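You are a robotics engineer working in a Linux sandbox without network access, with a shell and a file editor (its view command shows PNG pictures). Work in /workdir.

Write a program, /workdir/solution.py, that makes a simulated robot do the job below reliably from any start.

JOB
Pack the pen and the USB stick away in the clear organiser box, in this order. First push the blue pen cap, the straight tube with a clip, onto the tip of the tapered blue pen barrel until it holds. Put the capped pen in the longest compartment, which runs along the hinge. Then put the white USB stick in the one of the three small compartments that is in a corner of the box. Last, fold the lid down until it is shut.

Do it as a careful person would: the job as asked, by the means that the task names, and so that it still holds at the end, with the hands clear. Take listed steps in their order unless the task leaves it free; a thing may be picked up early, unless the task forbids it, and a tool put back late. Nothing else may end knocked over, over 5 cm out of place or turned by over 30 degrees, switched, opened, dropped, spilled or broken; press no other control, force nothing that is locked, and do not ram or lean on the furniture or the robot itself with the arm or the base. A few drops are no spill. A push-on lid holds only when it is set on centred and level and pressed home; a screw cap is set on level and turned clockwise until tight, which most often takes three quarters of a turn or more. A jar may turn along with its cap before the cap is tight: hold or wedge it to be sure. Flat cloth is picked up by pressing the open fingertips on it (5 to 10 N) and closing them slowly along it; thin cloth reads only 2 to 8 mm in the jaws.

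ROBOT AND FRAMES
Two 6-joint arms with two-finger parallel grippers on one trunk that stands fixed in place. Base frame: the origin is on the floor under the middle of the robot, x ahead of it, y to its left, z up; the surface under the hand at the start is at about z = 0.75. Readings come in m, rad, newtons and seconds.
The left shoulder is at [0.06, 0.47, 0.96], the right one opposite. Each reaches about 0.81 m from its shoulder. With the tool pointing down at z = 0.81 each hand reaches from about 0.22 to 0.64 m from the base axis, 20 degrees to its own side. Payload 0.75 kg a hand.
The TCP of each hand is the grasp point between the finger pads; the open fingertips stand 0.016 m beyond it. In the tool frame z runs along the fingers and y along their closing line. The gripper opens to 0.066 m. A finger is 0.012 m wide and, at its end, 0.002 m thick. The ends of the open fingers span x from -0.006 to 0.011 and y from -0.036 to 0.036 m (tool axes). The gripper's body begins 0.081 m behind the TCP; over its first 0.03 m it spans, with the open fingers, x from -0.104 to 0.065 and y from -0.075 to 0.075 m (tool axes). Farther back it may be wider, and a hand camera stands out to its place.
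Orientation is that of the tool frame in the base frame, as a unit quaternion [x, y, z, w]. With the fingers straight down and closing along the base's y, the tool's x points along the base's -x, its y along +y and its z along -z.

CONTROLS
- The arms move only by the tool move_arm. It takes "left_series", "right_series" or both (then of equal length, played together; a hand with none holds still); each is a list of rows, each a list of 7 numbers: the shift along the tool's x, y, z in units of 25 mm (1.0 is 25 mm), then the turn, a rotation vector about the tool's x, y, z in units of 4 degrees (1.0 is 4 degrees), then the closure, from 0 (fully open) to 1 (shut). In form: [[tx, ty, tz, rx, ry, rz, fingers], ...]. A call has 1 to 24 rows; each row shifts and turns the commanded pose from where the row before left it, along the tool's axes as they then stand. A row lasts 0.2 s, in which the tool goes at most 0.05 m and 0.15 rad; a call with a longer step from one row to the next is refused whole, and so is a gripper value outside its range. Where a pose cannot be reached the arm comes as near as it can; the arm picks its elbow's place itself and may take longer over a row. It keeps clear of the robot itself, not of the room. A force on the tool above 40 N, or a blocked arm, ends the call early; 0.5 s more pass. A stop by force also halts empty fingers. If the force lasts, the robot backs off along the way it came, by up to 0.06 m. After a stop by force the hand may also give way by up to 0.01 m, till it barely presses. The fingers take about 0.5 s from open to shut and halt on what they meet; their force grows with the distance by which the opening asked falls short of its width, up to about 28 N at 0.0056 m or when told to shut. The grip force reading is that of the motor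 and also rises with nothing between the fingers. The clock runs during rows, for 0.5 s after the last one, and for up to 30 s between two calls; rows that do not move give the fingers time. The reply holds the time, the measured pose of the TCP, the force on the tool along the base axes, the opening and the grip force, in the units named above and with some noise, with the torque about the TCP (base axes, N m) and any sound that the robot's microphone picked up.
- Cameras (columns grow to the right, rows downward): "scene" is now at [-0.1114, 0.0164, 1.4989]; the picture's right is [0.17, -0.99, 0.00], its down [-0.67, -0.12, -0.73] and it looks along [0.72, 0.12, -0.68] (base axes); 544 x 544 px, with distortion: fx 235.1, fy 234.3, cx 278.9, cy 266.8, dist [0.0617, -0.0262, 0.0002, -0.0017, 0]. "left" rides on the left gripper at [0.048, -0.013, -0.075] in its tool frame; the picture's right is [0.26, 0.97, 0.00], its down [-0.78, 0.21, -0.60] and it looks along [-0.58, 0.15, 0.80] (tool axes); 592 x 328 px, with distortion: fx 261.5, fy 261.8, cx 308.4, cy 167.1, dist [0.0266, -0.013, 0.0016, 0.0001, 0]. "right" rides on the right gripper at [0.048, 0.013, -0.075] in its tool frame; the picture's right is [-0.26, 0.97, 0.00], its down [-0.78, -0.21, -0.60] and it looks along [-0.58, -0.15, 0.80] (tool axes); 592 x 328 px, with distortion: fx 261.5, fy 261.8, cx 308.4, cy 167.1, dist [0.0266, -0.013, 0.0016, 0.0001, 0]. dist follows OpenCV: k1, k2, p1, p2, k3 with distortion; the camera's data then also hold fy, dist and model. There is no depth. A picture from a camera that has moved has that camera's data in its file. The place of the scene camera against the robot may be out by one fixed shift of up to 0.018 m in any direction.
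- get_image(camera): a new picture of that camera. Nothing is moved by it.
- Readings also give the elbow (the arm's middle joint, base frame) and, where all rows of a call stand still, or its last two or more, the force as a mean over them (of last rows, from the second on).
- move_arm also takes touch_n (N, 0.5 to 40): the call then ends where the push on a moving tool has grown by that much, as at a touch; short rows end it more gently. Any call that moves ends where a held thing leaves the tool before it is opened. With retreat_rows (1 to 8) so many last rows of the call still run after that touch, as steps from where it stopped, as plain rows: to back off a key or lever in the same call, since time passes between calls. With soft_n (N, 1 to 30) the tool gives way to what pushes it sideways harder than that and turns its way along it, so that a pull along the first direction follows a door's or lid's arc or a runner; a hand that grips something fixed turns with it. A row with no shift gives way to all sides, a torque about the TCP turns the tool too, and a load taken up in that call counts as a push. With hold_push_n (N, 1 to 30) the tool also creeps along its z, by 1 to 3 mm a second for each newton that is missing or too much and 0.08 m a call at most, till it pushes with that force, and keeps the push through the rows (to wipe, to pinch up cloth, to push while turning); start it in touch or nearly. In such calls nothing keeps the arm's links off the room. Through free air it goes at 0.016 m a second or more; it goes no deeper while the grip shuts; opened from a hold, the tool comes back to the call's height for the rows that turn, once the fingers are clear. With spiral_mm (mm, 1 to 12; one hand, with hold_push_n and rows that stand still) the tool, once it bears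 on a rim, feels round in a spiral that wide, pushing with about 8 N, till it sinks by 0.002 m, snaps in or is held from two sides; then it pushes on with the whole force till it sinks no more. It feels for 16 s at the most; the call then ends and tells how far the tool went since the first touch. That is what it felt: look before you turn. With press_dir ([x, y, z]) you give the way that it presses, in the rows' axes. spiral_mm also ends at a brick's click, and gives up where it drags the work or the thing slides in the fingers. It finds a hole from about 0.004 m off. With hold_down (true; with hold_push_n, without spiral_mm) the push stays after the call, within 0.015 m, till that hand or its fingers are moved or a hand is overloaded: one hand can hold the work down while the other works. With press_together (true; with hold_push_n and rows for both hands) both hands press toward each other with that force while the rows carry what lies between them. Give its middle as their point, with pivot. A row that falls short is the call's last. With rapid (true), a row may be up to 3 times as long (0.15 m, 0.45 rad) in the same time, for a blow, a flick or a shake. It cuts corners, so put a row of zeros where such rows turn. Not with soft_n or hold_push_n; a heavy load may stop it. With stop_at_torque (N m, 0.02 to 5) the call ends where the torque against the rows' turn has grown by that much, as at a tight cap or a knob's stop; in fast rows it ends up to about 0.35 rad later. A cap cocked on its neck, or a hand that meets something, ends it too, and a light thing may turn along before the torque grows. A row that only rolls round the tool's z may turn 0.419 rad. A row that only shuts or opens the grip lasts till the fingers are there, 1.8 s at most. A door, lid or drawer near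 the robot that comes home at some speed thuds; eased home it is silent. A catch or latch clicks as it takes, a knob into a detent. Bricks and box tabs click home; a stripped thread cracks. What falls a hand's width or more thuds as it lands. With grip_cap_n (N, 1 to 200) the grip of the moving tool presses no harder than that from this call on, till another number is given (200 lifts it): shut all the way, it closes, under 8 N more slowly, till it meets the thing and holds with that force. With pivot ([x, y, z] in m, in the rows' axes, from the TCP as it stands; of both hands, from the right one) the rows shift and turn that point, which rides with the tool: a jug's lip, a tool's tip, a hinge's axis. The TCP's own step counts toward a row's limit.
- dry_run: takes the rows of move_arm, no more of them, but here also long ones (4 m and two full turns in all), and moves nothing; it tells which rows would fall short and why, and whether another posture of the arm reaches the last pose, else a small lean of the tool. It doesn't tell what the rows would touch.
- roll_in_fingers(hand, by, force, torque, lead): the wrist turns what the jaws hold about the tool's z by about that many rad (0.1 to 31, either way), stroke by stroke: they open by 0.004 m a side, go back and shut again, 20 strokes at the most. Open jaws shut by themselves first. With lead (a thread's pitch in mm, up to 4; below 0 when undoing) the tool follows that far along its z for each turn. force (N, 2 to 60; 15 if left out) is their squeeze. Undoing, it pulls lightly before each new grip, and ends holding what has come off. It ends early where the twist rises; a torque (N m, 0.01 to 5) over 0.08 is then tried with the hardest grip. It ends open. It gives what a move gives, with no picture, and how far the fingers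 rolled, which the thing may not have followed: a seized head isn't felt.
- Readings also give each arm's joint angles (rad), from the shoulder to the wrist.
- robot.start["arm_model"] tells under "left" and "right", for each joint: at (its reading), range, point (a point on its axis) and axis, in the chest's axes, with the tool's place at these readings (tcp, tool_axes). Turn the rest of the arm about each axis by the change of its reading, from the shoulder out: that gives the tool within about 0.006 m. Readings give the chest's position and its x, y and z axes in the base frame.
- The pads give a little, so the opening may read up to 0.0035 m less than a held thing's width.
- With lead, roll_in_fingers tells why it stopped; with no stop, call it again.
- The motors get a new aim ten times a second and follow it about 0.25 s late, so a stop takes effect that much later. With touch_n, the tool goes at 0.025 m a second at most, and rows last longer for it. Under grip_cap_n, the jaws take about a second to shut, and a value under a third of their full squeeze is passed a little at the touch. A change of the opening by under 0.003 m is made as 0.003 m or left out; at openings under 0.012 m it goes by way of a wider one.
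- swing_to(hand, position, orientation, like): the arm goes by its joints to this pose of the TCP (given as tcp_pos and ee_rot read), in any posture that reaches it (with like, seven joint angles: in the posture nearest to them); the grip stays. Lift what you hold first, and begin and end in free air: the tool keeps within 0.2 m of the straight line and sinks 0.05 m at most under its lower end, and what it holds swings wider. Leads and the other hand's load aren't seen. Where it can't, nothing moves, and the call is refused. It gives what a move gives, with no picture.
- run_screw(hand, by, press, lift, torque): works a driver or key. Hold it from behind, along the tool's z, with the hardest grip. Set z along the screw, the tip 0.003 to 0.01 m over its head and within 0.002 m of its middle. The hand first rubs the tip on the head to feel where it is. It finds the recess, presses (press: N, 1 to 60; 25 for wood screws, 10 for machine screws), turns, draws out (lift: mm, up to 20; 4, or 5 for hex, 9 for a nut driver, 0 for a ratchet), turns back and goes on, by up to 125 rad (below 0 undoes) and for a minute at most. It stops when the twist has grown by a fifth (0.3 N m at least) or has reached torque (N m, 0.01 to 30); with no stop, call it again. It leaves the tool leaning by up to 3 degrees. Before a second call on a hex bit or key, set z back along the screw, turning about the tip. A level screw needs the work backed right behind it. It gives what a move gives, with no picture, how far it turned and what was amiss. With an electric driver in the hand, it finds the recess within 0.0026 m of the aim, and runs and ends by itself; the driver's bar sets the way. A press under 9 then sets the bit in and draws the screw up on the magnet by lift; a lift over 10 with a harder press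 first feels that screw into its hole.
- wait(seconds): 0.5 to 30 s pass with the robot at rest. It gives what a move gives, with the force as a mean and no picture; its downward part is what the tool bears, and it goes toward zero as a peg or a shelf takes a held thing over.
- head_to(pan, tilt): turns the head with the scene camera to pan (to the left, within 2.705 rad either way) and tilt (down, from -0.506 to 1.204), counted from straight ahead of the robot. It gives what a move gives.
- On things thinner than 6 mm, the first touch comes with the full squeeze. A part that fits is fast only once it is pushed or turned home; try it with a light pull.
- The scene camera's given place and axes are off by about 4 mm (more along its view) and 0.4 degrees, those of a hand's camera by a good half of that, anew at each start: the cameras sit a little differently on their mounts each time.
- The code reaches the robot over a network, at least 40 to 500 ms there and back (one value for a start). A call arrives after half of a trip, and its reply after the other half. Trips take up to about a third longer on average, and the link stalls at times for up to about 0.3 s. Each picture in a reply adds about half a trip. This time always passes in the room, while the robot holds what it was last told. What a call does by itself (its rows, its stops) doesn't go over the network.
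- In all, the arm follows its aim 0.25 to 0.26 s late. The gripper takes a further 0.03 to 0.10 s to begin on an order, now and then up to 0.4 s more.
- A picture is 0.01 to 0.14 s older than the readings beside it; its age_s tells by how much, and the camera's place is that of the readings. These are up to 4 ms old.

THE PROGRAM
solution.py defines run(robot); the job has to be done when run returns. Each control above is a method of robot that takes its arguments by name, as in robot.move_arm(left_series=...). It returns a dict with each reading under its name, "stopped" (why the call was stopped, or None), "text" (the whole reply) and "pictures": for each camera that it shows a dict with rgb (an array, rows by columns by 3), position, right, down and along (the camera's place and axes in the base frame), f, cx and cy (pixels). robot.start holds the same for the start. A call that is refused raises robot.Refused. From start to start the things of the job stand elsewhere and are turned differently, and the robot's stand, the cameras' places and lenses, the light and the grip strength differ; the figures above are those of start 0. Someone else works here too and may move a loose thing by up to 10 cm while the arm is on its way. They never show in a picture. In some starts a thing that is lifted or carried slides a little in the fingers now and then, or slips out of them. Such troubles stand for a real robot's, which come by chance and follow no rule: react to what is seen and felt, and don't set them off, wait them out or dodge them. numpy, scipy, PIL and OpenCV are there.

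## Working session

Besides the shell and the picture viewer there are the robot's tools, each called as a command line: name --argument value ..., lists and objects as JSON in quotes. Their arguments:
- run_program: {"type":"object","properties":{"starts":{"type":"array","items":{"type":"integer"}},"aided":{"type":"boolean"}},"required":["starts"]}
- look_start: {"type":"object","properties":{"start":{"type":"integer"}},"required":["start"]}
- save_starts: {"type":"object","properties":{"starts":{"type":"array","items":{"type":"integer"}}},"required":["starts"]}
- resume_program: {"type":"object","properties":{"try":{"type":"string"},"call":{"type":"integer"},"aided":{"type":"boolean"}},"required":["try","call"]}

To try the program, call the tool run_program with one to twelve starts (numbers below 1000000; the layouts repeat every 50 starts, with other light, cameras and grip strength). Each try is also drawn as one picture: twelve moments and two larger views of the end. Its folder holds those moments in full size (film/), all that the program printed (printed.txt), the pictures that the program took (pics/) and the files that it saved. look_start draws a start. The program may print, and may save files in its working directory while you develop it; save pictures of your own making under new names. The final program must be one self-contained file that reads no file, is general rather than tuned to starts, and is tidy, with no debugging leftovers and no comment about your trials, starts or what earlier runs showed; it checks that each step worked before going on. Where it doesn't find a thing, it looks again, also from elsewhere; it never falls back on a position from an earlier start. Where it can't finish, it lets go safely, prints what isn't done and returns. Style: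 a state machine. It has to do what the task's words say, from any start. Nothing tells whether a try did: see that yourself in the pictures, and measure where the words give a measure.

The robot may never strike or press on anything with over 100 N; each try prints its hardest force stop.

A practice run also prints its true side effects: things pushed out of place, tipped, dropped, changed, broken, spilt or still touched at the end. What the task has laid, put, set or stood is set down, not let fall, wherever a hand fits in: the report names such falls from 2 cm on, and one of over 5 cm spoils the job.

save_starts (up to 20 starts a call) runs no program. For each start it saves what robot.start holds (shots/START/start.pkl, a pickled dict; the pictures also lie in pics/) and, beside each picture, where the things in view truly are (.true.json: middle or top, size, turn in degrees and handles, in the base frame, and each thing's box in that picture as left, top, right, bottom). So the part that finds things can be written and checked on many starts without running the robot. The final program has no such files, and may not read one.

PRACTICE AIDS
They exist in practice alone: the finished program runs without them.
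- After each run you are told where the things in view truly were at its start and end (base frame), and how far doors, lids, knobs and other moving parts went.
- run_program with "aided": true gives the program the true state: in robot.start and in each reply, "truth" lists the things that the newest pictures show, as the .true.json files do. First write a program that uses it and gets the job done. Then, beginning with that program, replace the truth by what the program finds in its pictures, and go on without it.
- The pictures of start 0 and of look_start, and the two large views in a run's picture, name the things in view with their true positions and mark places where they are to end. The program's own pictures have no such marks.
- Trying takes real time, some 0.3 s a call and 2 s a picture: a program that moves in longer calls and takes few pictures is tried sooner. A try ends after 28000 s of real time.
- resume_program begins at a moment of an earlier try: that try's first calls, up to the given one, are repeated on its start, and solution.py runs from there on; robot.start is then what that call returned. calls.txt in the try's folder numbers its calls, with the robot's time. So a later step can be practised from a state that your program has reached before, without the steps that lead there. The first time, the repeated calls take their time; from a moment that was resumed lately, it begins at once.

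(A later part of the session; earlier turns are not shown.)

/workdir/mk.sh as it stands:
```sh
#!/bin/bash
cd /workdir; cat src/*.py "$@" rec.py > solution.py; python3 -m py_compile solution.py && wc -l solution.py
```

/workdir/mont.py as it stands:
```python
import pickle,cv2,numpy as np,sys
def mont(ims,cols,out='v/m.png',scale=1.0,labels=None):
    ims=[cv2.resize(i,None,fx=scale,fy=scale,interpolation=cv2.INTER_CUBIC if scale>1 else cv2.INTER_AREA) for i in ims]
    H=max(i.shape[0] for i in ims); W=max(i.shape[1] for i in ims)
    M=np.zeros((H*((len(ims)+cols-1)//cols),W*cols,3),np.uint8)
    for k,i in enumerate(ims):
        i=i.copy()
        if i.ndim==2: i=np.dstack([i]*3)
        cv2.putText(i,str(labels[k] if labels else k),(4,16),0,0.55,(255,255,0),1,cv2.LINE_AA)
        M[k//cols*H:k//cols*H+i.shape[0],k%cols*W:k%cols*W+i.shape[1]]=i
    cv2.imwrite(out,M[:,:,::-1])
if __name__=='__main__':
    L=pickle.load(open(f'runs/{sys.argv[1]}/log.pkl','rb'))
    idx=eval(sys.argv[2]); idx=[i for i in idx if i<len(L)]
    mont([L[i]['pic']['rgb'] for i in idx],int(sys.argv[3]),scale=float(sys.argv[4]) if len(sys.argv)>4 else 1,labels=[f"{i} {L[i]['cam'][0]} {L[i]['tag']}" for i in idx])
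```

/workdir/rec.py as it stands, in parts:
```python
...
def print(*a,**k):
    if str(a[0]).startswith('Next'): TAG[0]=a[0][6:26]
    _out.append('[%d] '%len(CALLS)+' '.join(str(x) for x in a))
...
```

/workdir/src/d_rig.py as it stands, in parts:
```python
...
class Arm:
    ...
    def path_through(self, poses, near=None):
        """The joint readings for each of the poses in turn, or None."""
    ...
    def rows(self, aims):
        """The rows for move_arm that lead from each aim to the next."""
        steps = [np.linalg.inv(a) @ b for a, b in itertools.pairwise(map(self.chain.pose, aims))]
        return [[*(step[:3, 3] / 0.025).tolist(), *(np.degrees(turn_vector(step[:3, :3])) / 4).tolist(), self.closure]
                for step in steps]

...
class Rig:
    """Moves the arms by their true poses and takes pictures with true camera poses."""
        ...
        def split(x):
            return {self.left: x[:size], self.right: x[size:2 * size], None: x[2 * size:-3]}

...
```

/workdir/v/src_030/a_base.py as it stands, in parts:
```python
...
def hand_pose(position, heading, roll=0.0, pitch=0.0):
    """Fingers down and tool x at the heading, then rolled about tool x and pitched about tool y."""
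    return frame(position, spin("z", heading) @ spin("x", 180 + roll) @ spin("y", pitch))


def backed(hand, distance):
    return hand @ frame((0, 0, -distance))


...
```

View /workdir/v/m.png

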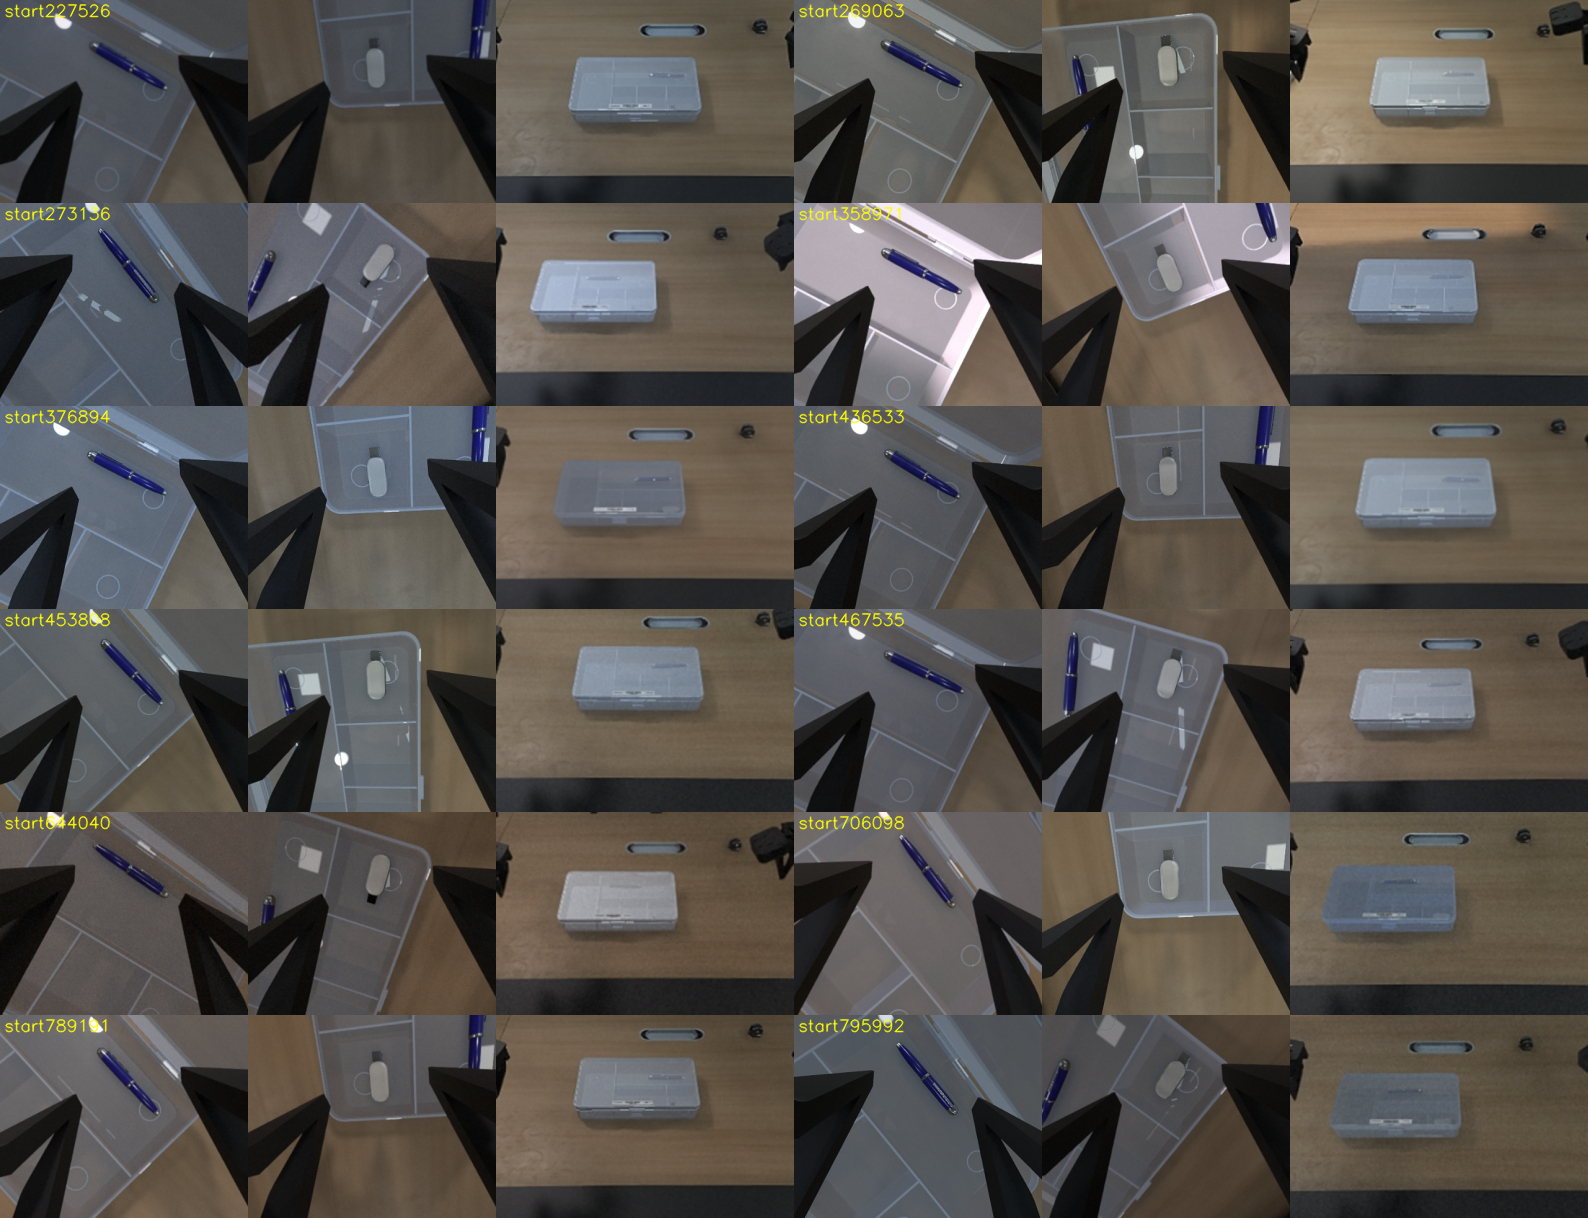

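run_program --starts '[844007,967779,420082,614317,305680,773159,203443,86861,63631,265397,700820,212937]'

```text
start 844007: the program ran to its end; ended at 251 s after 138 calls; force stops 0; side effects: none; picture: runs/039_start844007/film.png
truly, at the start (base frame, m): pen barrel middle [0.29, -0.05, 0.756], turned -90.0 degrees; organiser's long back compartment top [0.504, -0.032, 0.752], turned -90.0 degrees; wide USB stick middle [0.359, -0.362, 0.755], turned -155.0 degrees; organiser's right small compartment top [0.411, -0.106, 0.752], turned -90.0 degrees; organiser lid middle [0.564, 0.02, 0.904], turned to 86.0 degrees (shut 0.0, open 191.0); organiser latch middle [0.543, 0.02, 1.01], turned to 26.0 degrees (shut 0.0, open 80.0); pen cap middle [0.259, 0.1, 0.758], turned -90.0 degrees; organiser box middle [0.457, 0.02, 0.777], turned -90.0 degrees
truly, at the end (base frame, m): pen barrel middle [0.535, -0.092, 0.759], turned -179.0 degrees; organiser's long back compartment top [0.505, -0.033, 0.752], turned -90.0 degrees; wide USB stick middle [0.412, -0.108, 0.757], turned 90.0 degrees; organiser's right small compartment top [0.411, -0.108, 0.752], turned -90.0 degrees; organiser lid middle [0.461, 0.019, 0.813], turned to -0.0 degrees (shut 0.0, open 191.0); organiser latch middle [0.354, 0.019, 0.8], turned to 26.0 degrees (shut 0.0, open 80.0); organiser box middle [0.458, 0.019, 0.777], turned -90.0 degrees
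truly, parts that move: organiser lid turns from 0 (shut) to 191 (open) degrees: 86 at the start, -0 to 86 on the way, -0 at the end; organiser latch turns from 0 (shut) to 80 (open) degrees: 26 at the start, 26 to 26 on the way, 26 at the end
Next: measure the box.
Next: pick up the cap.
Next: pick up the barrel.
Next: push the cap onto the barrel.
Next: put the pen in the long compartment.
Next: pick up the USB stick.
Next: put the USB stick in the corner compartment.
Next: fold the lid down.
Next: make sure that the lid is shut.
Done: the capped pen and the USB stick are in their compartments and the lid is shut.

start 967779: the program ran to its end; ended at 228 s after 136 calls; force stops 0; side effects: none; picture: runs/039_start967779/film.png
truly, at the start (base frame, m): pen barrel middle [0.29, -0.05, 0.756], turned -90.0 degrees; organiser's long back compartment top [0.504, -0.032, 0.752], turned -90.0 degrees; wide USB stick middle [0.345, -0.289, 0.755], turned 142.0 degrees; organiser's right small compartment top [0.411, -0.106, 0.752], turned -90.0 degrees; organiser lid middle [0.564, 0.02, 0.904], turned to 86.0 degrees (shut 0.0, open 191.0); organiser latch middle [0.543, 0.02, 1.01], turned to 26.0 degrees (shut 0.0, open 80.0); pen cap middle [0.259, 0.1, 0.758], turned -90.0 degrees; organiser box middle [0.457, 0.02, 0.777], turned -90.0 degrees
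truly, at the end (base frame, m): pen barrel middle [0.534, -0.093, 0.759], turned -180.0 degrees; organiser's long back compartment top [0.505, -0.033, 0.752], turned -90.0 degrees; wide USB stick middle [0.413, -0.11, 0.757], turned 90.0 degrees; organiser's right small compartment top [0.411, -0.107, 0.752], turned -90.0 degrees; organiser lid middle [0.46, 0.019, 0.813], turned to -0.0 degrees (shut 0.0, open 191.0); organiser latch middle [0.353, 0.019, 0.8], turned to 26.0 degrees (shut 0.0, open 80.0); organiser box middle [0.458, 0.019, 0.777], turned -90.0 degrees
truly, parts that move: organiser lid turns from 0 (shut) to 191 (open) degrees: 86 at the start, -0 to 86 on the way, -0 at the end; organiser latch turns from 0 (shut) to 80 (open) degrees: 26 at the start, 26 to 26 on the way, 26 at the end
Next: measure the box.
Next: pick up the cap.
Next: pick up the barrel.
Next: push the cap onto the barrel.
Next: put the pen in the long compartment.
Next: pick up the USB stick.
Next: put the USB stick in the corner compartment.
Next: fold the lid down.
Next: make sure that the lid is shut.
Done: the capped pen and the USB stick are in their compartments and the lid is shut.

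start 420082: the program ran to its end; ended at 222 s after 136 calls; force stops 0; side effects: none; picture: runs/039_start420082/film.png
truly, at the start (base frame, m): pen barrel middle [0.29, -0.05, 0.756], turned -90.0 degrees; organiser's long back compartment top [0.504, -0.032, 0.752], turned -90.0 degrees; wide USB stick middle [0.387, -0.26, 0.755], turned -60.0 degrees; organiser's right small compartment top [0.411, -0.106, 0.752], turned -90.0 degrees; organiser lid middle [0.564, 0.02, 0.904], turned to 86.0 degrees (shut 0.0, open 191.0); organiser latch middle [0.543, 0.02, 1.01], turned to 26.0 degrees (shut 0.0, open 80.0); pen cap middle [0.259, 0.1, 0.758], turned -90.0 degrees; organiser box middle [0.457, 0.02, 0.777], turned -90.0 degrees
truly, at the end (base frame, m): pen barrel middle [0.525, -0.091, 0.759], turned 178.0 degrees; wide USB stick middle [0.417, -0.113, 0.757], turned -93.0 degrees; organiser lid middle [0.461, 0.018, 0.813], turned to -0.0 degrees (shut 0.0, open 191.0); organiser box middle [0.458, 0.018, 0.777], turned -90.0 degrees
truly, parts that move: organiser lid turns from 0 (shut) to 191 (open) degrees: 86 at the start, -0 to 86 on the way, -0 at the end; organiser latch turns from 0 (shut) to 80 (open) degrees: 26 at the start, 26 to 26 on the way, 26 at the end
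Next: measure the box.
Next: pick up the cap.
Next: pick up the barrel.
Next: push the cap onto the barrel.
Next: put the pen in the long compartment.
Next: pick up the USB stick.
Next: put the USB stick in the corner compartment.
Next: fold the lid down.
Next: make sure that the lid is shut.
Done: the capped pen and the USB stick are in their compartments and the lid is shut.

start 614317: the program ran to its end; ended at 232 s after 136 calls; force stops 0; side effects: none; picture: runs/039_start614317/film.png
truly, at the start (base frame, m): pen barrel middle [0.29, 0.05, 0.756], turned -90.0 degrees; organiser's long back compartment top [0.504, 0.068, 0.752], turned -90.0 degrees; wide USB stick middle [0.456, -0.202, 0.755], turned -28.0 degrees; organiser's right small compartment top [0.411, -0.006, 0.752], turned -90.0 degrees; organiser lid middle [0.564, 0.12, 0.904], turned to 86.0 degrees (shut 0.0, open 191.0); organiser latch middle [0.543, 0.12, 1.01], turned to 26.0 degrees (shut 0.0, open 80.0); pen cap middle [0.259, 0.2, 0.758], turned -90.0 degrees; organiser box middle [0.457, 0.12, 0.777], turned -90.0 degrees
truly, at the end (base frame, m): pen barrel middle [0.541, 0.124, 0.759], turned -177.0 degrees; organiser's long back compartment top [0.505, 0.067, 0.752], turned -90.0 degrees; wide USB stick middle [0.416, -0.013, 0.757], turned -87.0 degrees; organiser's right small compartment top [0.412, -0.008, 0.752], turned -90.0 degrees; organiser lid middle [0.46, 0.119, 0.813], turned to -0.0 degrees (shut 0.0, open 191.0); organiser box middle [0.458, 0.119, 0.777], turned -90.0 degrees
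truly, parts that move: organiser lid turns from 0 (shut) to 191 (open) degrees: 86 at the start, -0 to 86 on the way, -0 at the end; organiser latch turns from 0 (shut) to 80 (open) degrees: 26 at the start, 26 to 26 on the way, 26 at the end
Next: measure the box.
Next: pick up the cap.
Next: pick up the barrel.
Next: push the cap onto the barrel.
Next: put the pen in the long compartment.
Next: pick up the USB stick.
Next: put the USB stick in the corner compartment.
Next: fold the lid down.
Next: make sure that the lid is shut.
Done: the capped pen and the USB stick are in their compartments and the lid is shut.

start 305680: the program ran to its end; ended at 259 s after 143 calls; force stops 0; side effects: none; picture: runs/039_start305680/film.png
truly, at the start (base frame, m): pen barrel middle [0.29, 0.0, 0.756], turned -90.0 degrees; organiser's long back compartment top [0.504, 0.018, 0.752], turned -90.0 degrees; wide USB stick middle [0.236, -0.232, 0.755], turned 54.0 degrees; organiser's right small compartment top [0.411, -0.056, 0.752], turned -90.0 degrees; organiser lid middle [0.564, 0.07, 0.904], turned to 86.0 degrees (shut 0.0, open 191.0); organiser latch middle [0.543, 0.07, 1.01], turned to 26.0 degrees (shut 0.0, open 80.0); pen cap middle [0.259, 0.15, 0.758], turned -90.0 degrees; organiser box middle [0.457, 0.07, 0.777], turned -90.0 degrees
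truly, at the end (base frame, m): pen barrel middle [0.545, 0.075, 0.759], turned 179.0 degrees; organiser's long back compartment top [0.505, 0.017, 0.752], turned -90.0 degrees; wide USB stick middle [0.41, -0.062, 0.757], turned 84.0 degrees; organiser's right small compartment top [0.411, -0.058, 0.752], turned -90.0 degrees; organiser lid middle [0.46, 0.069, 0.813], turned to -0.0 degrees (shut 0.0, open 191.0); organiser box middle [0.458, 0.069, 0.777], turned -90.0 degrees
truly, parts that move: organiser lid turns from 0 (shut) to 191 (open) degrees: 86 at the start, -0 to 86 on the way, -0 at the end; organiser latch turns from 0 (shut) to 80 (open) degrees: 26 at the start, 26 to 26 on the way, 26 at the end
Next: measure the box.
Next: pick up the cap.
Next: pick up the barrel.
Next: push the cap onto the barrel.
Next: put the pen in the long compartment.
Next: pick up the USB stick.
Next: put the USB stick in the corner compartment.
Next: fold the lid down.
Next: make sure that the lid is shut.
Done: the capped pen and the USB stick are in their compartments and the lid is shut.

start 773159: the program ran to its end; ended at 261 s after 138 calls; force stops 0; side effects: none; picture: runs/039_start773159/film.png
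truly, at the start (base frame, m): pen barrel middle [0.29, 0.0, 0.756], turned -90.0 degrees; organiser's long back compartment top [0.504, 0.018, 0.752], turned -90.0 degrees; wide USB stick middle [0.355, -0.152, 0.755], turned -98.0 degrees; organiser's right small compartment top [0.411, -0.056, 0.752], turned -90.0 degrees; organiser lid middle [0.564, 0.07, 0.904], turned to 86.0 degrees (shut 0.0, open 191.0); organiser latch middle [0.543, 0.07, 1.01], turned to 26.0 degrees (shut 0.0, open 80.0); pen cap middle [0.259, 0.15, 0.758], turned -90.0 degrees; organiser box middle [0.457, 0.07, 0.777], turned -90.0 degrees
truly, at the end (base frame, m): pen barrel middle [0.545, 0.076, 0.759], turned 180.0 degrees; organiser's long back compartment top [0.506, 0.016, 0.752], turned -90.0 degrees; wide USB stick middle [0.417, -0.065, 0.757], turned -83.0 degrees; organiser's right small compartment top [0.412, -0.059, 0.752], turned -90.0 degrees; organiser lid middle [0.462, 0.068, 0.813], turned to -0.0 degrees (shut 0.0, open 191.0); organiser box middle [0.459, 0.068, 0.777], turned -90.0 degrees
truly, parts that move: organiser lid turns from 0 (shut) to 191 (open) degrees: 86 at the start, -0 to 86 on the way, -0 at the end; organiser latch turns from 0 (shut) to 80 (open) degrees: 26 at the start, 26 to 26 on the way, 26 at the end
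Next: measure the box.
Next: pick up the cap.
Next: pick up the barrel.
Next: push the cap onto the barrel.
Next: put the pen in the long compartment.
Next: pick up the USB stick.
Next: put the USB stick in the corner compartment.
Next: fold the lid down.
Next: make sure that the lid is shut.
Done: the capped pen and the USB stick are in their compartments and the lid is shut.

start 203443: the program ran to its end; ended at 247 s after 141 calls; force stops 0; side effects: none; picture: runs/039_start203443/film.png
truly, at the start (base frame, m): pen barrel middle [0.34, 0.0, 0.756], turned -90.0 degrees; organiser's long back compartment top [0.554, 0.018, 0.752], turned -90.0 degrees; wide USB stick middle [0.38, -0.145, 0.755], turned 178.0 degrees; organiser's right small compartment top [0.461, -0.056, 0.752], turned -90.0 degrees; organiser lid middle [0.614, 0.07, 0.904], turned to 86.0 degrees (shut 0.0, open 191.0); organiser latch middle [0.593, 0.07, 1.01], turned to 26.0 degrees (shut 0.0, open 80.0); pen cap middle [0.309, 0.15, 0.758], turned -90.0 degrees; organiser box middle [0.507, 0.07, 0.777], turned -90.0 degrees
truly, at the end (base frame, m): pen barrel middle [0.595, 0.074, 0.759], turned 179.0 degrees; organiser's long back compartment top [0.556, 0.017, 0.752], turned -90.0 degrees; wide USB stick middle [0.467, -0.061, 0.757], turned -101.0 degrees; organiser's right small compartment top [0.462, -0.058, 0.752], turned -90.0 degrees; organiser lid middle [0.511, 0.068, 0.813], turned to -0.0 degrees (shut 0.0, open 191.0); organiser box middle [0.508, 0.068, 0.777], turned -90.0 degrees
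truly, parts that move: organiser lid turns from 0 (shut) to 191 (open) degrees: 86 at the start, -0 to 86 on the way, -0 at the end; organiser latch turns from 0 (shut) to 80 (open) degrees: 26 at the start, 26 to 26 on the way, 26 at the end
Next: measure the box.
Next: pick up the cap.
Next: pick up the barrel.
Next: push the cap onto the barrel.
Next: put the pen in the long compartment.
Next: pick up the USB stick.
Next: put the USB stick in the corner compartment.
Next: fold the lid down.
Next: make sure that the lid is shut.
Done: the capped pen and the USB stick are in their compartments and the lid is shut.

start 86861: the program ran to its end; ended at 247 s after 145 calls; force stops 0; side effects: none; picture: runs/039_start86861/film.png
truly, at the start (base frame, m): pen barrel middle [0.34, -0.05, 0.756], turned -90.0 degrees; organiser's long back compartment top [0.554, -0.032, 0.752], turned -90.0 degrees; wide USB stick middle [0.265, -0.187, 0.755], turned -121.0 degrees; organiser's right small compartment top [0.461, -0.106, 0.752], turned -90.0 degrees; organiser lid middle [0.614, 0.02, 0.904], turned to 86.0 degrees (shut 0.0, open 191.0); organiser latch middle [0.593, 0.02, 1.01], turned to 26.0 degrees (shut 0.0, open 80.0); pen cap middle [0.309, 0.1, 0.758], turned -90.0 degrees; organiser box middle [0.507, 0.02, 0.777], turned -90.0 degrees
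truly, at the end (base frame, m): pen barrel middle [0.596, -0.091, 0.759], turned -178.0 degrees; organiser's long back compartment top [0.556, -0.034, 0.752], turned -90.0 degrees; wide USB stick middle [0.46, -0.112, 0.757], turned -91.0 degrees; organiser's right small compartment top [0.462, -0.108, 0.752], turned -90.0 degrees; organiser lid middle [0.511, 0.018, 0.813], turned to -0.0 degrees (shut 0.0, open 191.0)
truly, parts that move: organiser lid turns from 0 (shut) to 191 (open) degrees: 86 at the start, -0 to 86 on the way, -0 at the end; organiser latch turns from 0 (shut) to 80 (open) degrees: 26 at the start, 26 to 26 on the way, 26 at the end
Next: measure the box.
Next: pick up the cap.
Next: pick up the barrel.
Next: push the cap onto the barrel.
Next: put the pen in the long compartment.
Next: pick up the USB stick.
Next: put the USB stick in the corner compartment.
Next: fold the lid down.
Next: make sure that the lid is shut.
Done: the capped pen and the USB stick are in their compartments and the lid is shut.

start 63631: the program ran to its end; ended at 251 s after 162 calls; force stops 0; side effects: none; picture: runs/039_start63631/film.png
truly, at the start (base frame, m): pen barrel middle [0.29, 0.0, 0.756], turned -90.0 degrees; organiser's long back compartment top [0.504, 0.018, 0.752], turned -90.0 degrees; wide USB stick middle [0.355, -0.302, 0.755], turned -156.0 degrees; organiser's right small compartment top [0.411, -0.056, 0.752], turned -90.0 degrees; organiser lid middle [0.564, 0.07, 0.904], turned to 86.0 degrees (shut 0.0, open 191.0); organiser latch middle [0.543, 0.07, 1.01], turned to 26.0 degrees (shut 0.0, open 80.0); pen cap middle [0.259, 0.15, 0.758], turned -90.0 degrees; organiser box middle [0.457,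 0.07, 0.777], turned -90.0 degrees
truly, at the end (base frame, m): pen barrel middle [0.537, 0.073, 0.759], turned -180.0 degrees; organiser's long back compartment top [0.506, 0.017, 0.752], turned -90.0 degrees; wide USB stick middle [0.414, -0.063, 0.757], turned -93.0 degrees; organiser's right small compartment top [0.412, -0.058, 0.752], turned -90.0 degrees; organiser lid middle [0.461, 0.068, 0.813], turned to -0.0 degrees (shut 0.0, open 191.0); organiser latch middle [0.354, 0.068, 0.8], turned to 26.0 degrees (shut 0.0, open 80.0); organiser box middle [0.459, 0.068, 0.777], turned -90.0 degrees
truly, parts that move: organiser lid turns from 0 (shut) to 191 (open) degrees: 86 at the start, -0 to 86 on the way, -0 at the end; organiser latch turns from 0 (shut) to 80 (open) degrees: 26 at the start, 26 to 26 on the way, 26 at the end
Next: measure the box.
Next: pick up the cap.
Next: pick up the barrel.
Next: push the cap onto the barrel.
Next: put the pen in the long compartment.
Next: pick up the USB stick.
Setback: the fingers missed the USB stick.
Next: pick up the USB stick.
Next: put the USB stick in the corner compartment.
Next: fold the lid down.
Next: make sure that the lid is shut.
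Done: the capped pen and the USB stick are in their compartments and the lid is shut.

start 265397: the program ran to its end; ended at 390 s after 224 calls; force stops 0; side effects: none; picture: runs/039_start265397/film.png
truly, at the start (base frame, m): pen barrel middle [0.29, 0.0, 0.756], turned -90.0 degrees; organiser's long back compartment top [0.504, 0.018, 0.752], turned -90.0 degrees; wide USB stick middle [0.248, -0.085, 0.755], turned 61.0 degrees; organiser's right small compartment top [0.411, -0.056, 0.752], turned -90.0 degrees; organiser lid middle [0.564, 0.07, 0.904], turned to 86.0 degrees (shut 0.0, open 191.0); organiser latch middle [0.543, 0.07, 1.01], turned to 26.0 degrees (shut 0.0, open 80.0); pen cap middle [0.259, 0.15, 0.758], turned -90.0 degrees; organiser box middle [0.457, 0.07, 0.777], turned -90.0 degrees
truly, at the end (base frame, m): pen barrel middle [0.541, 0.078, 0.759], turned -178.0 degrees; organiser's long back compartment top [0.504, 0.018, 0.752], turned -90.0 degrees; wide USB stick middle [0.231, -0.135, 0.755], turned 59.0 degrees; organiser's right small compartment top [0.411, -0.056, 0.752], turned -90.0 degrees; organiser lid middle [0.564, 0.07, 0.904], turned to 86.0 degrees (shut 0.0, open 191.0); organiser box middle [0.457, 0.07, 0.777], turned -90.0 degrees
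truly, parts that move: organiser lid turns from 0 (shut) to 191 (open) degrees: 86 at the start, 86 to 86 on the way, 86 at the end; organiser latch turns from 0 (shut) to 80 (open) degrees: 26 at the start, 26 to 26 on the way, 26 at the end
Next: measure the box.
Next: pick up the cap.
Next: pick up the barrel.
Next: push the cap onto the barrel.
Next: put the pen in the long compartment.
Next: pick up the USB stick.
Setback: the USB stick is no longer where it was.
Next: pick up the USB stick.
Setback: the fingertips came down on something.
Next: pick up the USB stick.
Setback: the fingertips came down on something.
Next: pick up the USB stick.
Setback: the fingertips came down on something.
Next: pick up the USB stick.
Setback: the fingertips came down on something.
Next: pick up the USB stick.
Setback: the fingertips came down on something.
Next: pick up the USB stick.
Setback: the fingertips came down on something.
Next: pick up the USB stick.
Setback: the fingertips came down on something.
Not done: put the USB stick in the corner compartment; fold the lid down; make sure that the lid is shut.

start 700820: the program ran to its end; ended at 254 s after 146 calls; force stops 0; side effects: none; picture: runs/039_start700820/film.png
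truly, at the start (base frame, m): pen barrel middle [0.29, 0.0, 0.756], turned -90.0 degrees; organiser's long back compartment top [0.504, 0.018, 0.752], turned -90.0 degrees; wide USB stick middle [0.32, -0.267, 0.755], turned 15.0 degrees; organiser's right small compartment top [0.411, -0.056, 0.752], turned -90.0 degrees; organiser lid middle [0.564, 0.07, 0.904], turned to 86.0 degrees (shut 0.0, open 191.0); organiser latch middle [0.543, 0.07, 1.01], turned to 26.0 degrees (shut 0.0, open 80.0); pen cap middle [0.259, 0.15, 0.758], turned -90.0 degrees; organiser box middle [0.457, 0.07, 0.777], turned -90.0 degrees
truly, at the end (base frame, m): pen barrel middle [0.531, 0.077, 0.759], turned 0.0 degrees; organiser's long back compartment top [0.506, 0.017, 0.752], turned -90.0 degrees; wide USB stick middle [0.414, -0.058, 0.757], turned 89.0 degrees; organiser's right small compartment top [0.412, -0.058, 0.752], turned -90.0 degrees; organiser lid middle [0.461, 0.069, 0.813], turned to -0.0 degrees (shut 0.0, open 191.0); organiser box middle [0.458, 0.069, 0.777], turned -90.0 degrees
truly, parts that move: organiser lid turns from 0 (shut) to 191 (open) degrees: 86 at the start, -0 to 86 on the way, -0 at the end; organiser latch turns from 0 (shut) to 80 (open) degrees: 26 at the start, 26 to 26 on the way, 26 at the end
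Next: measure the box.
Next: pick up the cap.
Next: pick up the barrel.
Next: push the cap onto the barrel.
Next: put the pen in the long compartment.
Next: pick up the USB stick.
Next: put the USB stick in the corner compartment.
Next: fold the lid down.
Next: make sure that the lid is shut.
Done: the capped pen and the USB stick are in their compartments and the lid is shut.

start 212937: the program ran to its end; ended at 270 s after 140 calls; force stops 0; side effects: none; picture: runs/039_start212937/film.png
truly, at the start (base frame, m): pen barrel middle [0.34, -0.05, 0.756], turned -90.0 degrees; organiser's long back compartment top [0.554, -0.032, 0.752], turned -90.0 degrees; wide USB stick middle [0.336, -0.182, 0.755], turned 126.0 degrees; organiser's right small compartment top [0.461, -0.106, 0.752], turned -90.0 degrees; organiser lid middle [0.614, 0.02, 0.904], turned to 86.0 degrees (shut 0.0, open 191.0); organiser latch middle [0.593, 0.02, 1.01], turned to 26.0 degrees (shut 0.0, open 80.0); pen cap middle [0.309, 0.1, 0.758], turned -90.0 degrees; organiser box middle [0.507, 0.02, 0.777], turned -90.0 degrees
truly, at the end (base frame, m): pen barrel middle [0.586, -0.094, 0.759], turned -179.0 degrees; wide USB stick middle [0.466, -0.112, 0.757], turned 88.0 degrees; organiser's right small compartment top [0.462, -0.109, 0.752], turned -90.0 degrees; organiser lid middle [0.511, 0.017, 0.813], turned to -0.0 degrees (shut 0.0, open 191.0)
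truly, parts that move: organiser lid turns from 0 (shut) to 191 (open) degrees: 86 at the start, -0 to 86.1 on the way, -0 at the end; organiser latch turns from 0 (shut) to 80 (open) degrees: 26 at the start, 26 to 26 on the way, 26 at the end
Next: measure the box.
Next: pick up the cap.
Next: pick up the barrel.
Next: push the cap onto the barrel.
Next: put the pen in the long compartment.
Next: pick up the USB stick.
Next: put the USB stick in the corner compartment.
Next: fold the lid down.
Next: make sure that the lid is shut.
Done: the capped pen and the USB stick are in their compartments and the lid is shut.
```

```bash
cd /workdir && ./mk.sh && ls runs/039_start265397/pics/*.png | sed -n '27,42p' | xargs -n1 basename | tr '\n' ' '; ls runs/039_start265397/film; python3 - <<'E'
import glob,cv2
from mont import mont
P=sorted(glob.glob('runs/039_start265397/pics/*.png'))[28:37]
ims=[cv2.imread(p)[:,:,::-1] for p in P]; ims=[cv2.resize(i[220:384,140:436],None,fx=2,fy=2) if i.shape[0]>400 else i for i in ims]
mont(ims,3,scale=.6,labels=[p.split('/')[-1][:-4] for p in P])
E
```

```text
1696 solution.py
114_left.png 116_scene.png 119_right.png 123_right.png 127_scene.png 129_right.png 133_right.png 146_scene.png 149_right.png 151_right.png 165_scene.png 168_right.png 170_right.png 184_scene.png 187_right.png 189_right.png 00_0s.png
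01_18s.png
02_45s.png
03_70s.png
04_97s.png
05_123s.png
06_159s.png
07_198s.png
08_241s.png
09_274s.png
10_332s.png
11_390s.png
```

View /workdir/v/m.png

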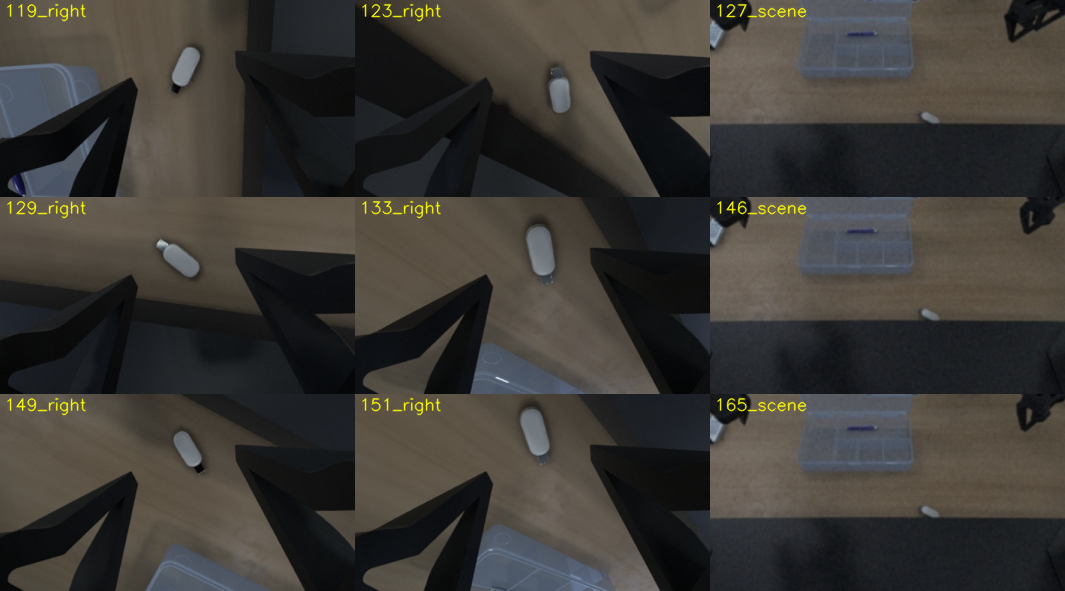

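run_program --starts '[265397]' --aided true

```text
start 265397: the program ran to its end; ended at 245 s after 137 calls; force stops 0; side effects: none; picture: runs/040_start265397/film.png
truly, at the start (base frame, m): pen barrel middle [0.29, 0.0, 0.756], turned -90.0 degrees; organiser's long back compartment top [0.504, 0.018, 0.752], turned -90.0 degrees; wide USB stick middle [0.248, -0.085, 0.755], turned 61.0 degrees; organiser's right small compartment top [0.411, -0.056, 0.752], turned -90.0 degrees; organiser lid middle [0.564, 0.07, 0.904], turned to 86.0 degrees (shut 0.0, open 191.0); organiser latch middle [0.543, 0.07, 1.01], turned to 26.0 degrees (shut 0.0, open 80.0); pen cap middle [0.259, 0.15, 0.758], turned -90.0 degrees; organiser box middle [0.457, 0.07, 0.777], turned -90.0 degrees
truly, at the end (base frame, m): pen barrel middle [0.545, 0.076, 0.759], turned 180.0 degrees; organiser's long back compartment top [0.506, 0.017, 0.752], turned -90.0 degrees; wide USB stick middle [0.417, -0.061, 0.757], turned 86.0 degrees; organiser's right small compartment top [0.412, -0.058, 0.752], turned -90.0 degrees; organiser lid middle [0.461, 0.068, 0.813], turned to -0.0 degrees (shut 0.0, open 191.0); organiser latch middle [0.354, 0.069, 0.8], turned to 26.0 degrees (shut 0.0, open 80.0); organiser box middle [0.458, 0.068, 0.777], turned -90.0 degrees
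truly, parts that move: organiser lid turns from 0 (shut) to 191 (open) degrees: 86 at the start, -0 to 86 on the way, -0 at the end; organiser latch turns from 0 (shut) to 80 (open) degrees: 26 at the start, 26 to 26 on the way, 26 at the end
[137] Done: the capped pen and the USB stick are in their compartments and the lid is shut.
```

```bash
cd /workdir && sed -n '106,126p' runs/039_start265397/calls.txt | tr '\n' ';'; cat runs/039_start265397/pics/133_right.json | head -c 600; cat > solution.py <<'E'
def run(robot):
    for k,v in robot.start.items():
        if k.startswith('right_') or k in('text',): print(k,v)
    robot.get_image(camera='right'); robot.get_image(camera='scene')
E
```

```text
106 185.7 s get_image;107 189.0 s move_arm;108 189.3 s get_image;109 197.7 s move_arm;110 198.7 s move_arm;111 198.9 s get_image;112 200.6 s move_arm;113 201.8 s move_arm;114 202.9 s move_arm;115 203.9 s move_arm;116 204.9 s move_arm;117 205.8 s move_arm;118 207.6 s move_arm;119 208.6 s move_arm;120 210.3 s wait;121 211.9 s move_arm;122 215.3 s move_arm;123 215.5 s get_image;124 217.3 s move_arm;125 220.5 s move_arm;126 220.8 s get_image;{"position": [0.2022, -0.1826, 0.9049], "right": [-0.7797, 0.6224, 0.069], "down": [0.5249, 0.5896, 0.6138], "along": [0.3413, 0.5148, -0.7864], "f": 261.5, "cx": 308.4, "cy": 167.1, "fy": 261.8, "dist": [0.0266, -0.013, 0.0016, 0.0001, 0], "model": "radial", "age_s": 0.028}
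```

resume_program --try "039_start265397" --call 119 --aided true

```text
start 265397: the program ran to its end; ended at 209 s after 2 calls; force stops 0; side effects: none; picture: runs/041_start265397/film.png
truly, at the start (base frame, m): pen barrel middle [0.29, 0.0, 0.756], turned -90.0 degrees; organiser's long back compartment top [0.504, 0.018, 0.752], turned -90.0 degrees; wide USB stick middle [0.248, -0.085, 0.755], turned 61.0 degrees; organiser's right small compartment top [0.411, -0.056, 0.752], turned -90.0 degrees; organiser lid middle [0.564, 0.07, 0.904], turned to 86.0 degrees (shut 0.0, open 191.0); organiser latch middle [0.543, 0.07, 1.01], turned to 26.0 degrees (shut 0.0, open 80.0); pen cap middle [0.259, 0.15, 0.758], turned -90.0 degrees; organiser box middle [0.457, 0.07, 0.777], turned -90.0 degrees
truly, at the end (base frame, m): pen barrel middle [0.541, 0.078, 0.759], turned -178.0 degrees; organiser's long back compartment top [0.504, 0.018, 0.752], turned -90.0 degrees; wide USB stick middle [0.231, -0.135, 0.755], turned 59.0 degrees; organiser's right small compartment top [0.411, -0.056, 0.752], turned -90.0 degrees; organiser lid middle [0.564, 0.07, 0.904], turned to 86.0 degrees (shut 0.0, open 191.0); organiser box middle [0.457, 0.07, 0.777], turned -90.0 degrees; pen cap middle [0.544, 0.035, 0.759], turned 2.0 degrees; organiser latch middle [0.543, 0.07, 1.01], turned to 26.0 degrees (shut 0.0, open 80.0)
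truly, parts that move: organiser lid turns from 0 (shut) to 191 (open) degrees: 86 at the start, 86 to 86 on the way, 86 at the end; organiser latch turns from 0 (shut) to 80 (open) degrees: 26 at the start, 26 to 26 on the way, 26 at the end
text t: 208.6
left_tcp_pos: [0.2731, 0.3089, 1.0494]
left_ee_rot: [0.907, 0.421, 0.015, -0.019]
left_ft_force: [2.2, -3.0, -0.2]
left_torque: [0.06, 0.01, 0.02]
left_opening: 0.066
left_grip_force: 0.0
left_joint angles: [0.681, -0.288, 0.0, 1.909, -0.045, 1.541, -1.59]
left_elbow: [0.038, 0.4884, 1.265]
right_tcp_pos: [0.2274, -0.1264, 0.7862]
right_ee_rot: [-0.55, 0.834, 0.041, 0.003]
right_ft_force: [-0.1, -3.0, 5.7]
right_torque: [-0.34, 0.13, 0.09]
right_opening: 0.0376
right_grip_force: 0.0
right_joint angles: [1.082, 0.414, 0.0, 2.007, 0.108, 0.681, -0.166]
right_elbow: [0.1421, -0.3149, 1.2111]
right hand out of reach, approached as far as the arm can: row 1 (row 1: the arm would meet the robot's body; short by 0.004 m and 0.017 rad)
right joints allow a turn about the tool's z of: [3.142, -2.793]
chest position: [-0.0001, -0.0, 0.96]
chest axes: [[1.0, 0.0, 0.0], [0.0, 1.0, 0.0], [0.0, 0.0, 1.0]]
head pan, tilt: [0.0, 0.899]
right_tcp_pos [0.2274, -0.1264, 0.7862]
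right_ee_rot [-0.55, 0.834, 0.041, 0.003]
right_ft_force [-0.1, -3.0, 5.7]
right_torque [-0.34, 0.13, 0.09]
right_opening 0.0376
right_grip_force 0.0
right_joint angles [1.082, 0.414, 0.0, 2.007, 0.108, 0.681, -0.166]
right_elbow [0.1421, -0.3149, 1.2111]
```

```bash
cd /workdir && cat src/*.py > solution.py && cat >> solution.py <<'E'

def run(robot):
    import pickle
    rig=Rig(robot); rng=np.random.default_rng(0); out=[]
    while len(out)<260:
        arm=rig.arms[len(out)%2]
        hand=hand_pose((rng.uniform(0.185,0.26),arm.side*rng.uniform(-0.05,0.36),0.766),rng.uniform(0,360),rng.choice([0,-7,7,-14,14]),rng.uniform(-30,30))
        poses=[backed(hand,d) for d in np.arange(22,-1,-1)*0.004]
        path=arm.path_through(poses)
        if not path: continue
        aims=[arm.q,*path]
        if abs(path[0][5]-arm.q[5])>2.9: continue
        try: r=robot.dry_run(**{arm.name+'_series':[[*row[:6],0.42] for row in arm.rows(aims)]})
        except robot.Refused as e: r={'text':'refused '+str(e)}
        out.append((arm.name,poses,r['text']))
        if len(out)<5: print(r['text'][:420])
    pickle.dump(out,open('probe.pkl','wb'))
E
```

```text
(no output)
```

resume_program --try "039_start265397" --call 1 --aided true

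```text
start 265397: the program crashed; ended at 1 s after 0 calls; force stops 0; side effects: none; picture: runs/042_start265397/film.png
truly, at the start (base frame, m): pen barrel middle [0.29, 0.0, 0.756], turned -90.0 degrees; organiser's long back compartment top [0.504, 0.018, 0.752], turned -90.0 degrees; wide USB stick middle [0.248, -0.085, 0.755], turned 61.0 degrees; organiser's right small compartment top [0.411, -0.056, 0.752], turned -90.0 degrees; organiser lid middle [0.564, 0.07, 0.904], turned to 86.0 degrees (shut 0.0, open 191.0); organiser latch middle [0.543, 0.07, 1.01], turned to 26.0 degrees (shut 0.0, open 80.0); pen cap middle [0.259, 0.15, 0.758], turned -90.0 degrees; organiser box middle [0.457, 0.07, 0.777], turned -90.0 degrees
truly, at the end (base frame, m): pen barrel middle [0.29, 0.0, 0.756], turned -90.0 degrees; organiser's long back compartment top [0.504, 0.018, 0.752], turned -90.0 degrees; wide USB stick middle [0.248, -0.085, 0.755], turned 61.0 degrees; organiser's right small compartment top [0.411, -0.056, 0.752], turned -90.0 degrees; organiser lid middle [0.564, 0.07, 0.904], turned to 86.0 degrees (shut 0.0, open 191.0); organiser latch middle [0.543, 0.07, 1.01], turned to 26.0 degrees (shut 0.0, open 80.0); pen cap middle [0.259, 0.15, 0.758], turned -90.0 degrees; organiser box middle [0.457, 0.07, 0.777], turned -90.0 degrees
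truly, parts that move: organiser lid turns from 0 (shut) to 191 (open) degrees: 86 at the start, 86 to 86 on the way, 86 at the end; organiser latch turns from 0 (shut) to 80 (open) degrees: 26 at the start, 26 to 26 on the way, 26 at the end
Traceback (most recent call last):
  File "solution.py", line 1653, in run
    rig=Rig(robot); rng=np.random.default_rng(0); out=[]
  File "solution.py", line 750, in __init__
    self.left, self.right = self.arms = [Arm(name, robot.start) for name in ("left", "right")]
                                         ~~~^^^^^^^^^^^^^^^^^^^
  File "solution.py", line 647, in __init__
    self.mount = np.linalg.inv(self.chain.tool) @ View(start["pictures"][name]).as_read
                                                       ~~~~~~~~~~~~~~~~~^^^^^^
KeyError: 'left'
```

```bash
cd /workdir; ls; tail -60 solution.py; wc -l src/*.py; cat src/*.py | diff - v/final_038.py && echo same
```

```text
__pycache__
boxm.pkl
cal.py
ds.py
e.py
ea.py
edit.py
err0.py
fit1.pkl
fit1.py
fit2.pkl
fit2.py
fit3.py
fr.pkl
fr.py
fr2.py
fr3.py
fr4.py
fr5.py
geo.py
ik1.py
kin.py
lib0.py
log9.pkl
mk.sh
mont.py
off.py
pics
plot.py
pm.py
rec.py
replay.py
rp.py
runs
sh.py
shots
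solution.py
src
st1.py
start0
t1.py
t10.py
t11.py
t12.py
t13.py
t14.py
t15.py
t16.py
t17.py
t18.py
t19.py
t2.py
t20.py
t21.py
t22.py
t23.py
t24.py
t25.py
t26.py
t27.py
t28.py
t29.py
t3.py
t30.py
t31.py
t32.py
t33.py
t34.py
t35.py
t36.py
t37.py
t38.py
t39.py
t4.py
t5.py
t6.py
t7.py
t8.py
t9.py
tab.py
tr.py
v
x1.py
x2.py
x3.py
x4.py
x5.py
x6.py
x7.py
        self.room = Room(self.room.place, RAISED)
        self.stand_aside(arm)
        self.see_lid(self.follow_box())
        if self.room.lid == FALLEN:
            raise Setback("the lid still lies behind the box")

    def fold_lid(self):
        """Take the lid's edge loosely between the fingers, lead it down, and slip the lower finger out."""
        rig = self.rig
        for arm in self.arms:
            self.stand_aside(arm)
        if not self.see_lid(self.follow_box()) and not self.setbacks[State.TRY_LID]:
            return  # it seems to be down already; the next state feels whether it is
        if self.room.lid == FALLEN:
            raise Setback("the lid has fallen back")
        arm, poses = self.reach_for_lid(plan_fold, STRADDLE)
        self.check_box()
        rig.line({arm: poses[1]}, step=0.01)
        rig.play({arm: arm.path_through(poses[2:-4], arm.q)})
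        rig.line({arm: poses[-2]}, step=0.004, within=0.002)
        rig.line({arm: poses[-1]}, step=0.003)
        rig.line({arm: shifted(arm.pose, 0.07 * UP)})
        self.stand_aside(arm)

    def try_lid(self):
        """See that the lid no longer shows as open, and feel with the fingertips that it lies on the box."""
        if self.see_lid(self.rig.look()):
            self.done.discard(State.FOLD_LID)
            raise Setback("the lid is still open")
        arm, (above, on) = self.reach_for_lid(plan_press, 0.004)
        self.rig.line({arm: backed(on, 0.008)}, step=0.01)
        self.rig.line({arm: backed(on, -0.01)}, step=0.003)
        height = arm.pose[2, 3] - on[2, 3]
        self.rig.line({arm: above}, step=0.01)
        self.stand_aside(arm)
        if height < -0.005:
            self.done.discard(State.FOLD_LID)
        if abs(height) > 0.005:
            raise Setback("the lid is not shut")


def run(robot):
    Job(robot).run()

def run(robot):
    import pickle
    rig=Rig(robot); rng=np.random.default_rng(0); out=[]
    while len(out)<260:
        arm=rig.arms[len(out)%2]
        hand=hand_pose((rng.uniform(0.185,0.26),arm.side*rng.uniform(-0.05,0.36),0.766),rng.uniform(0,360),rng.choice([0,-7,7,-14,14]),rng.uniform(-30,30))
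        poses=[backed(hand,d) for d in np.arange(22,-1,-1)*0.004]
        path=arm.path_through(poses)
        if not path: continue
        aims=[arm.q,*path]
        if abs(path[0][5]-arm.q[5])>2.9: continue
        try: r=robot.dry_run(**{arm.name+'_series':[[*row[:6],0.42] for row in arm.rows(aims)]})
        except robot.Refused as e: r={'text':'refused '+str(e)}
        out.append((arm.name,poses,r['text']))
        if len(out)<5: print(r['text'][:420])
    pickle.dump(out,open('probe.pkl','wb'))
  174 src/a_base.py
  186 src/b_box.py
  244 src/c_pieces.py
  301 src/d_rig.py
  159 src/e_plan.py
   99 src/e_zcap.py
  486 src/f_job.py
 1649 total
same
```

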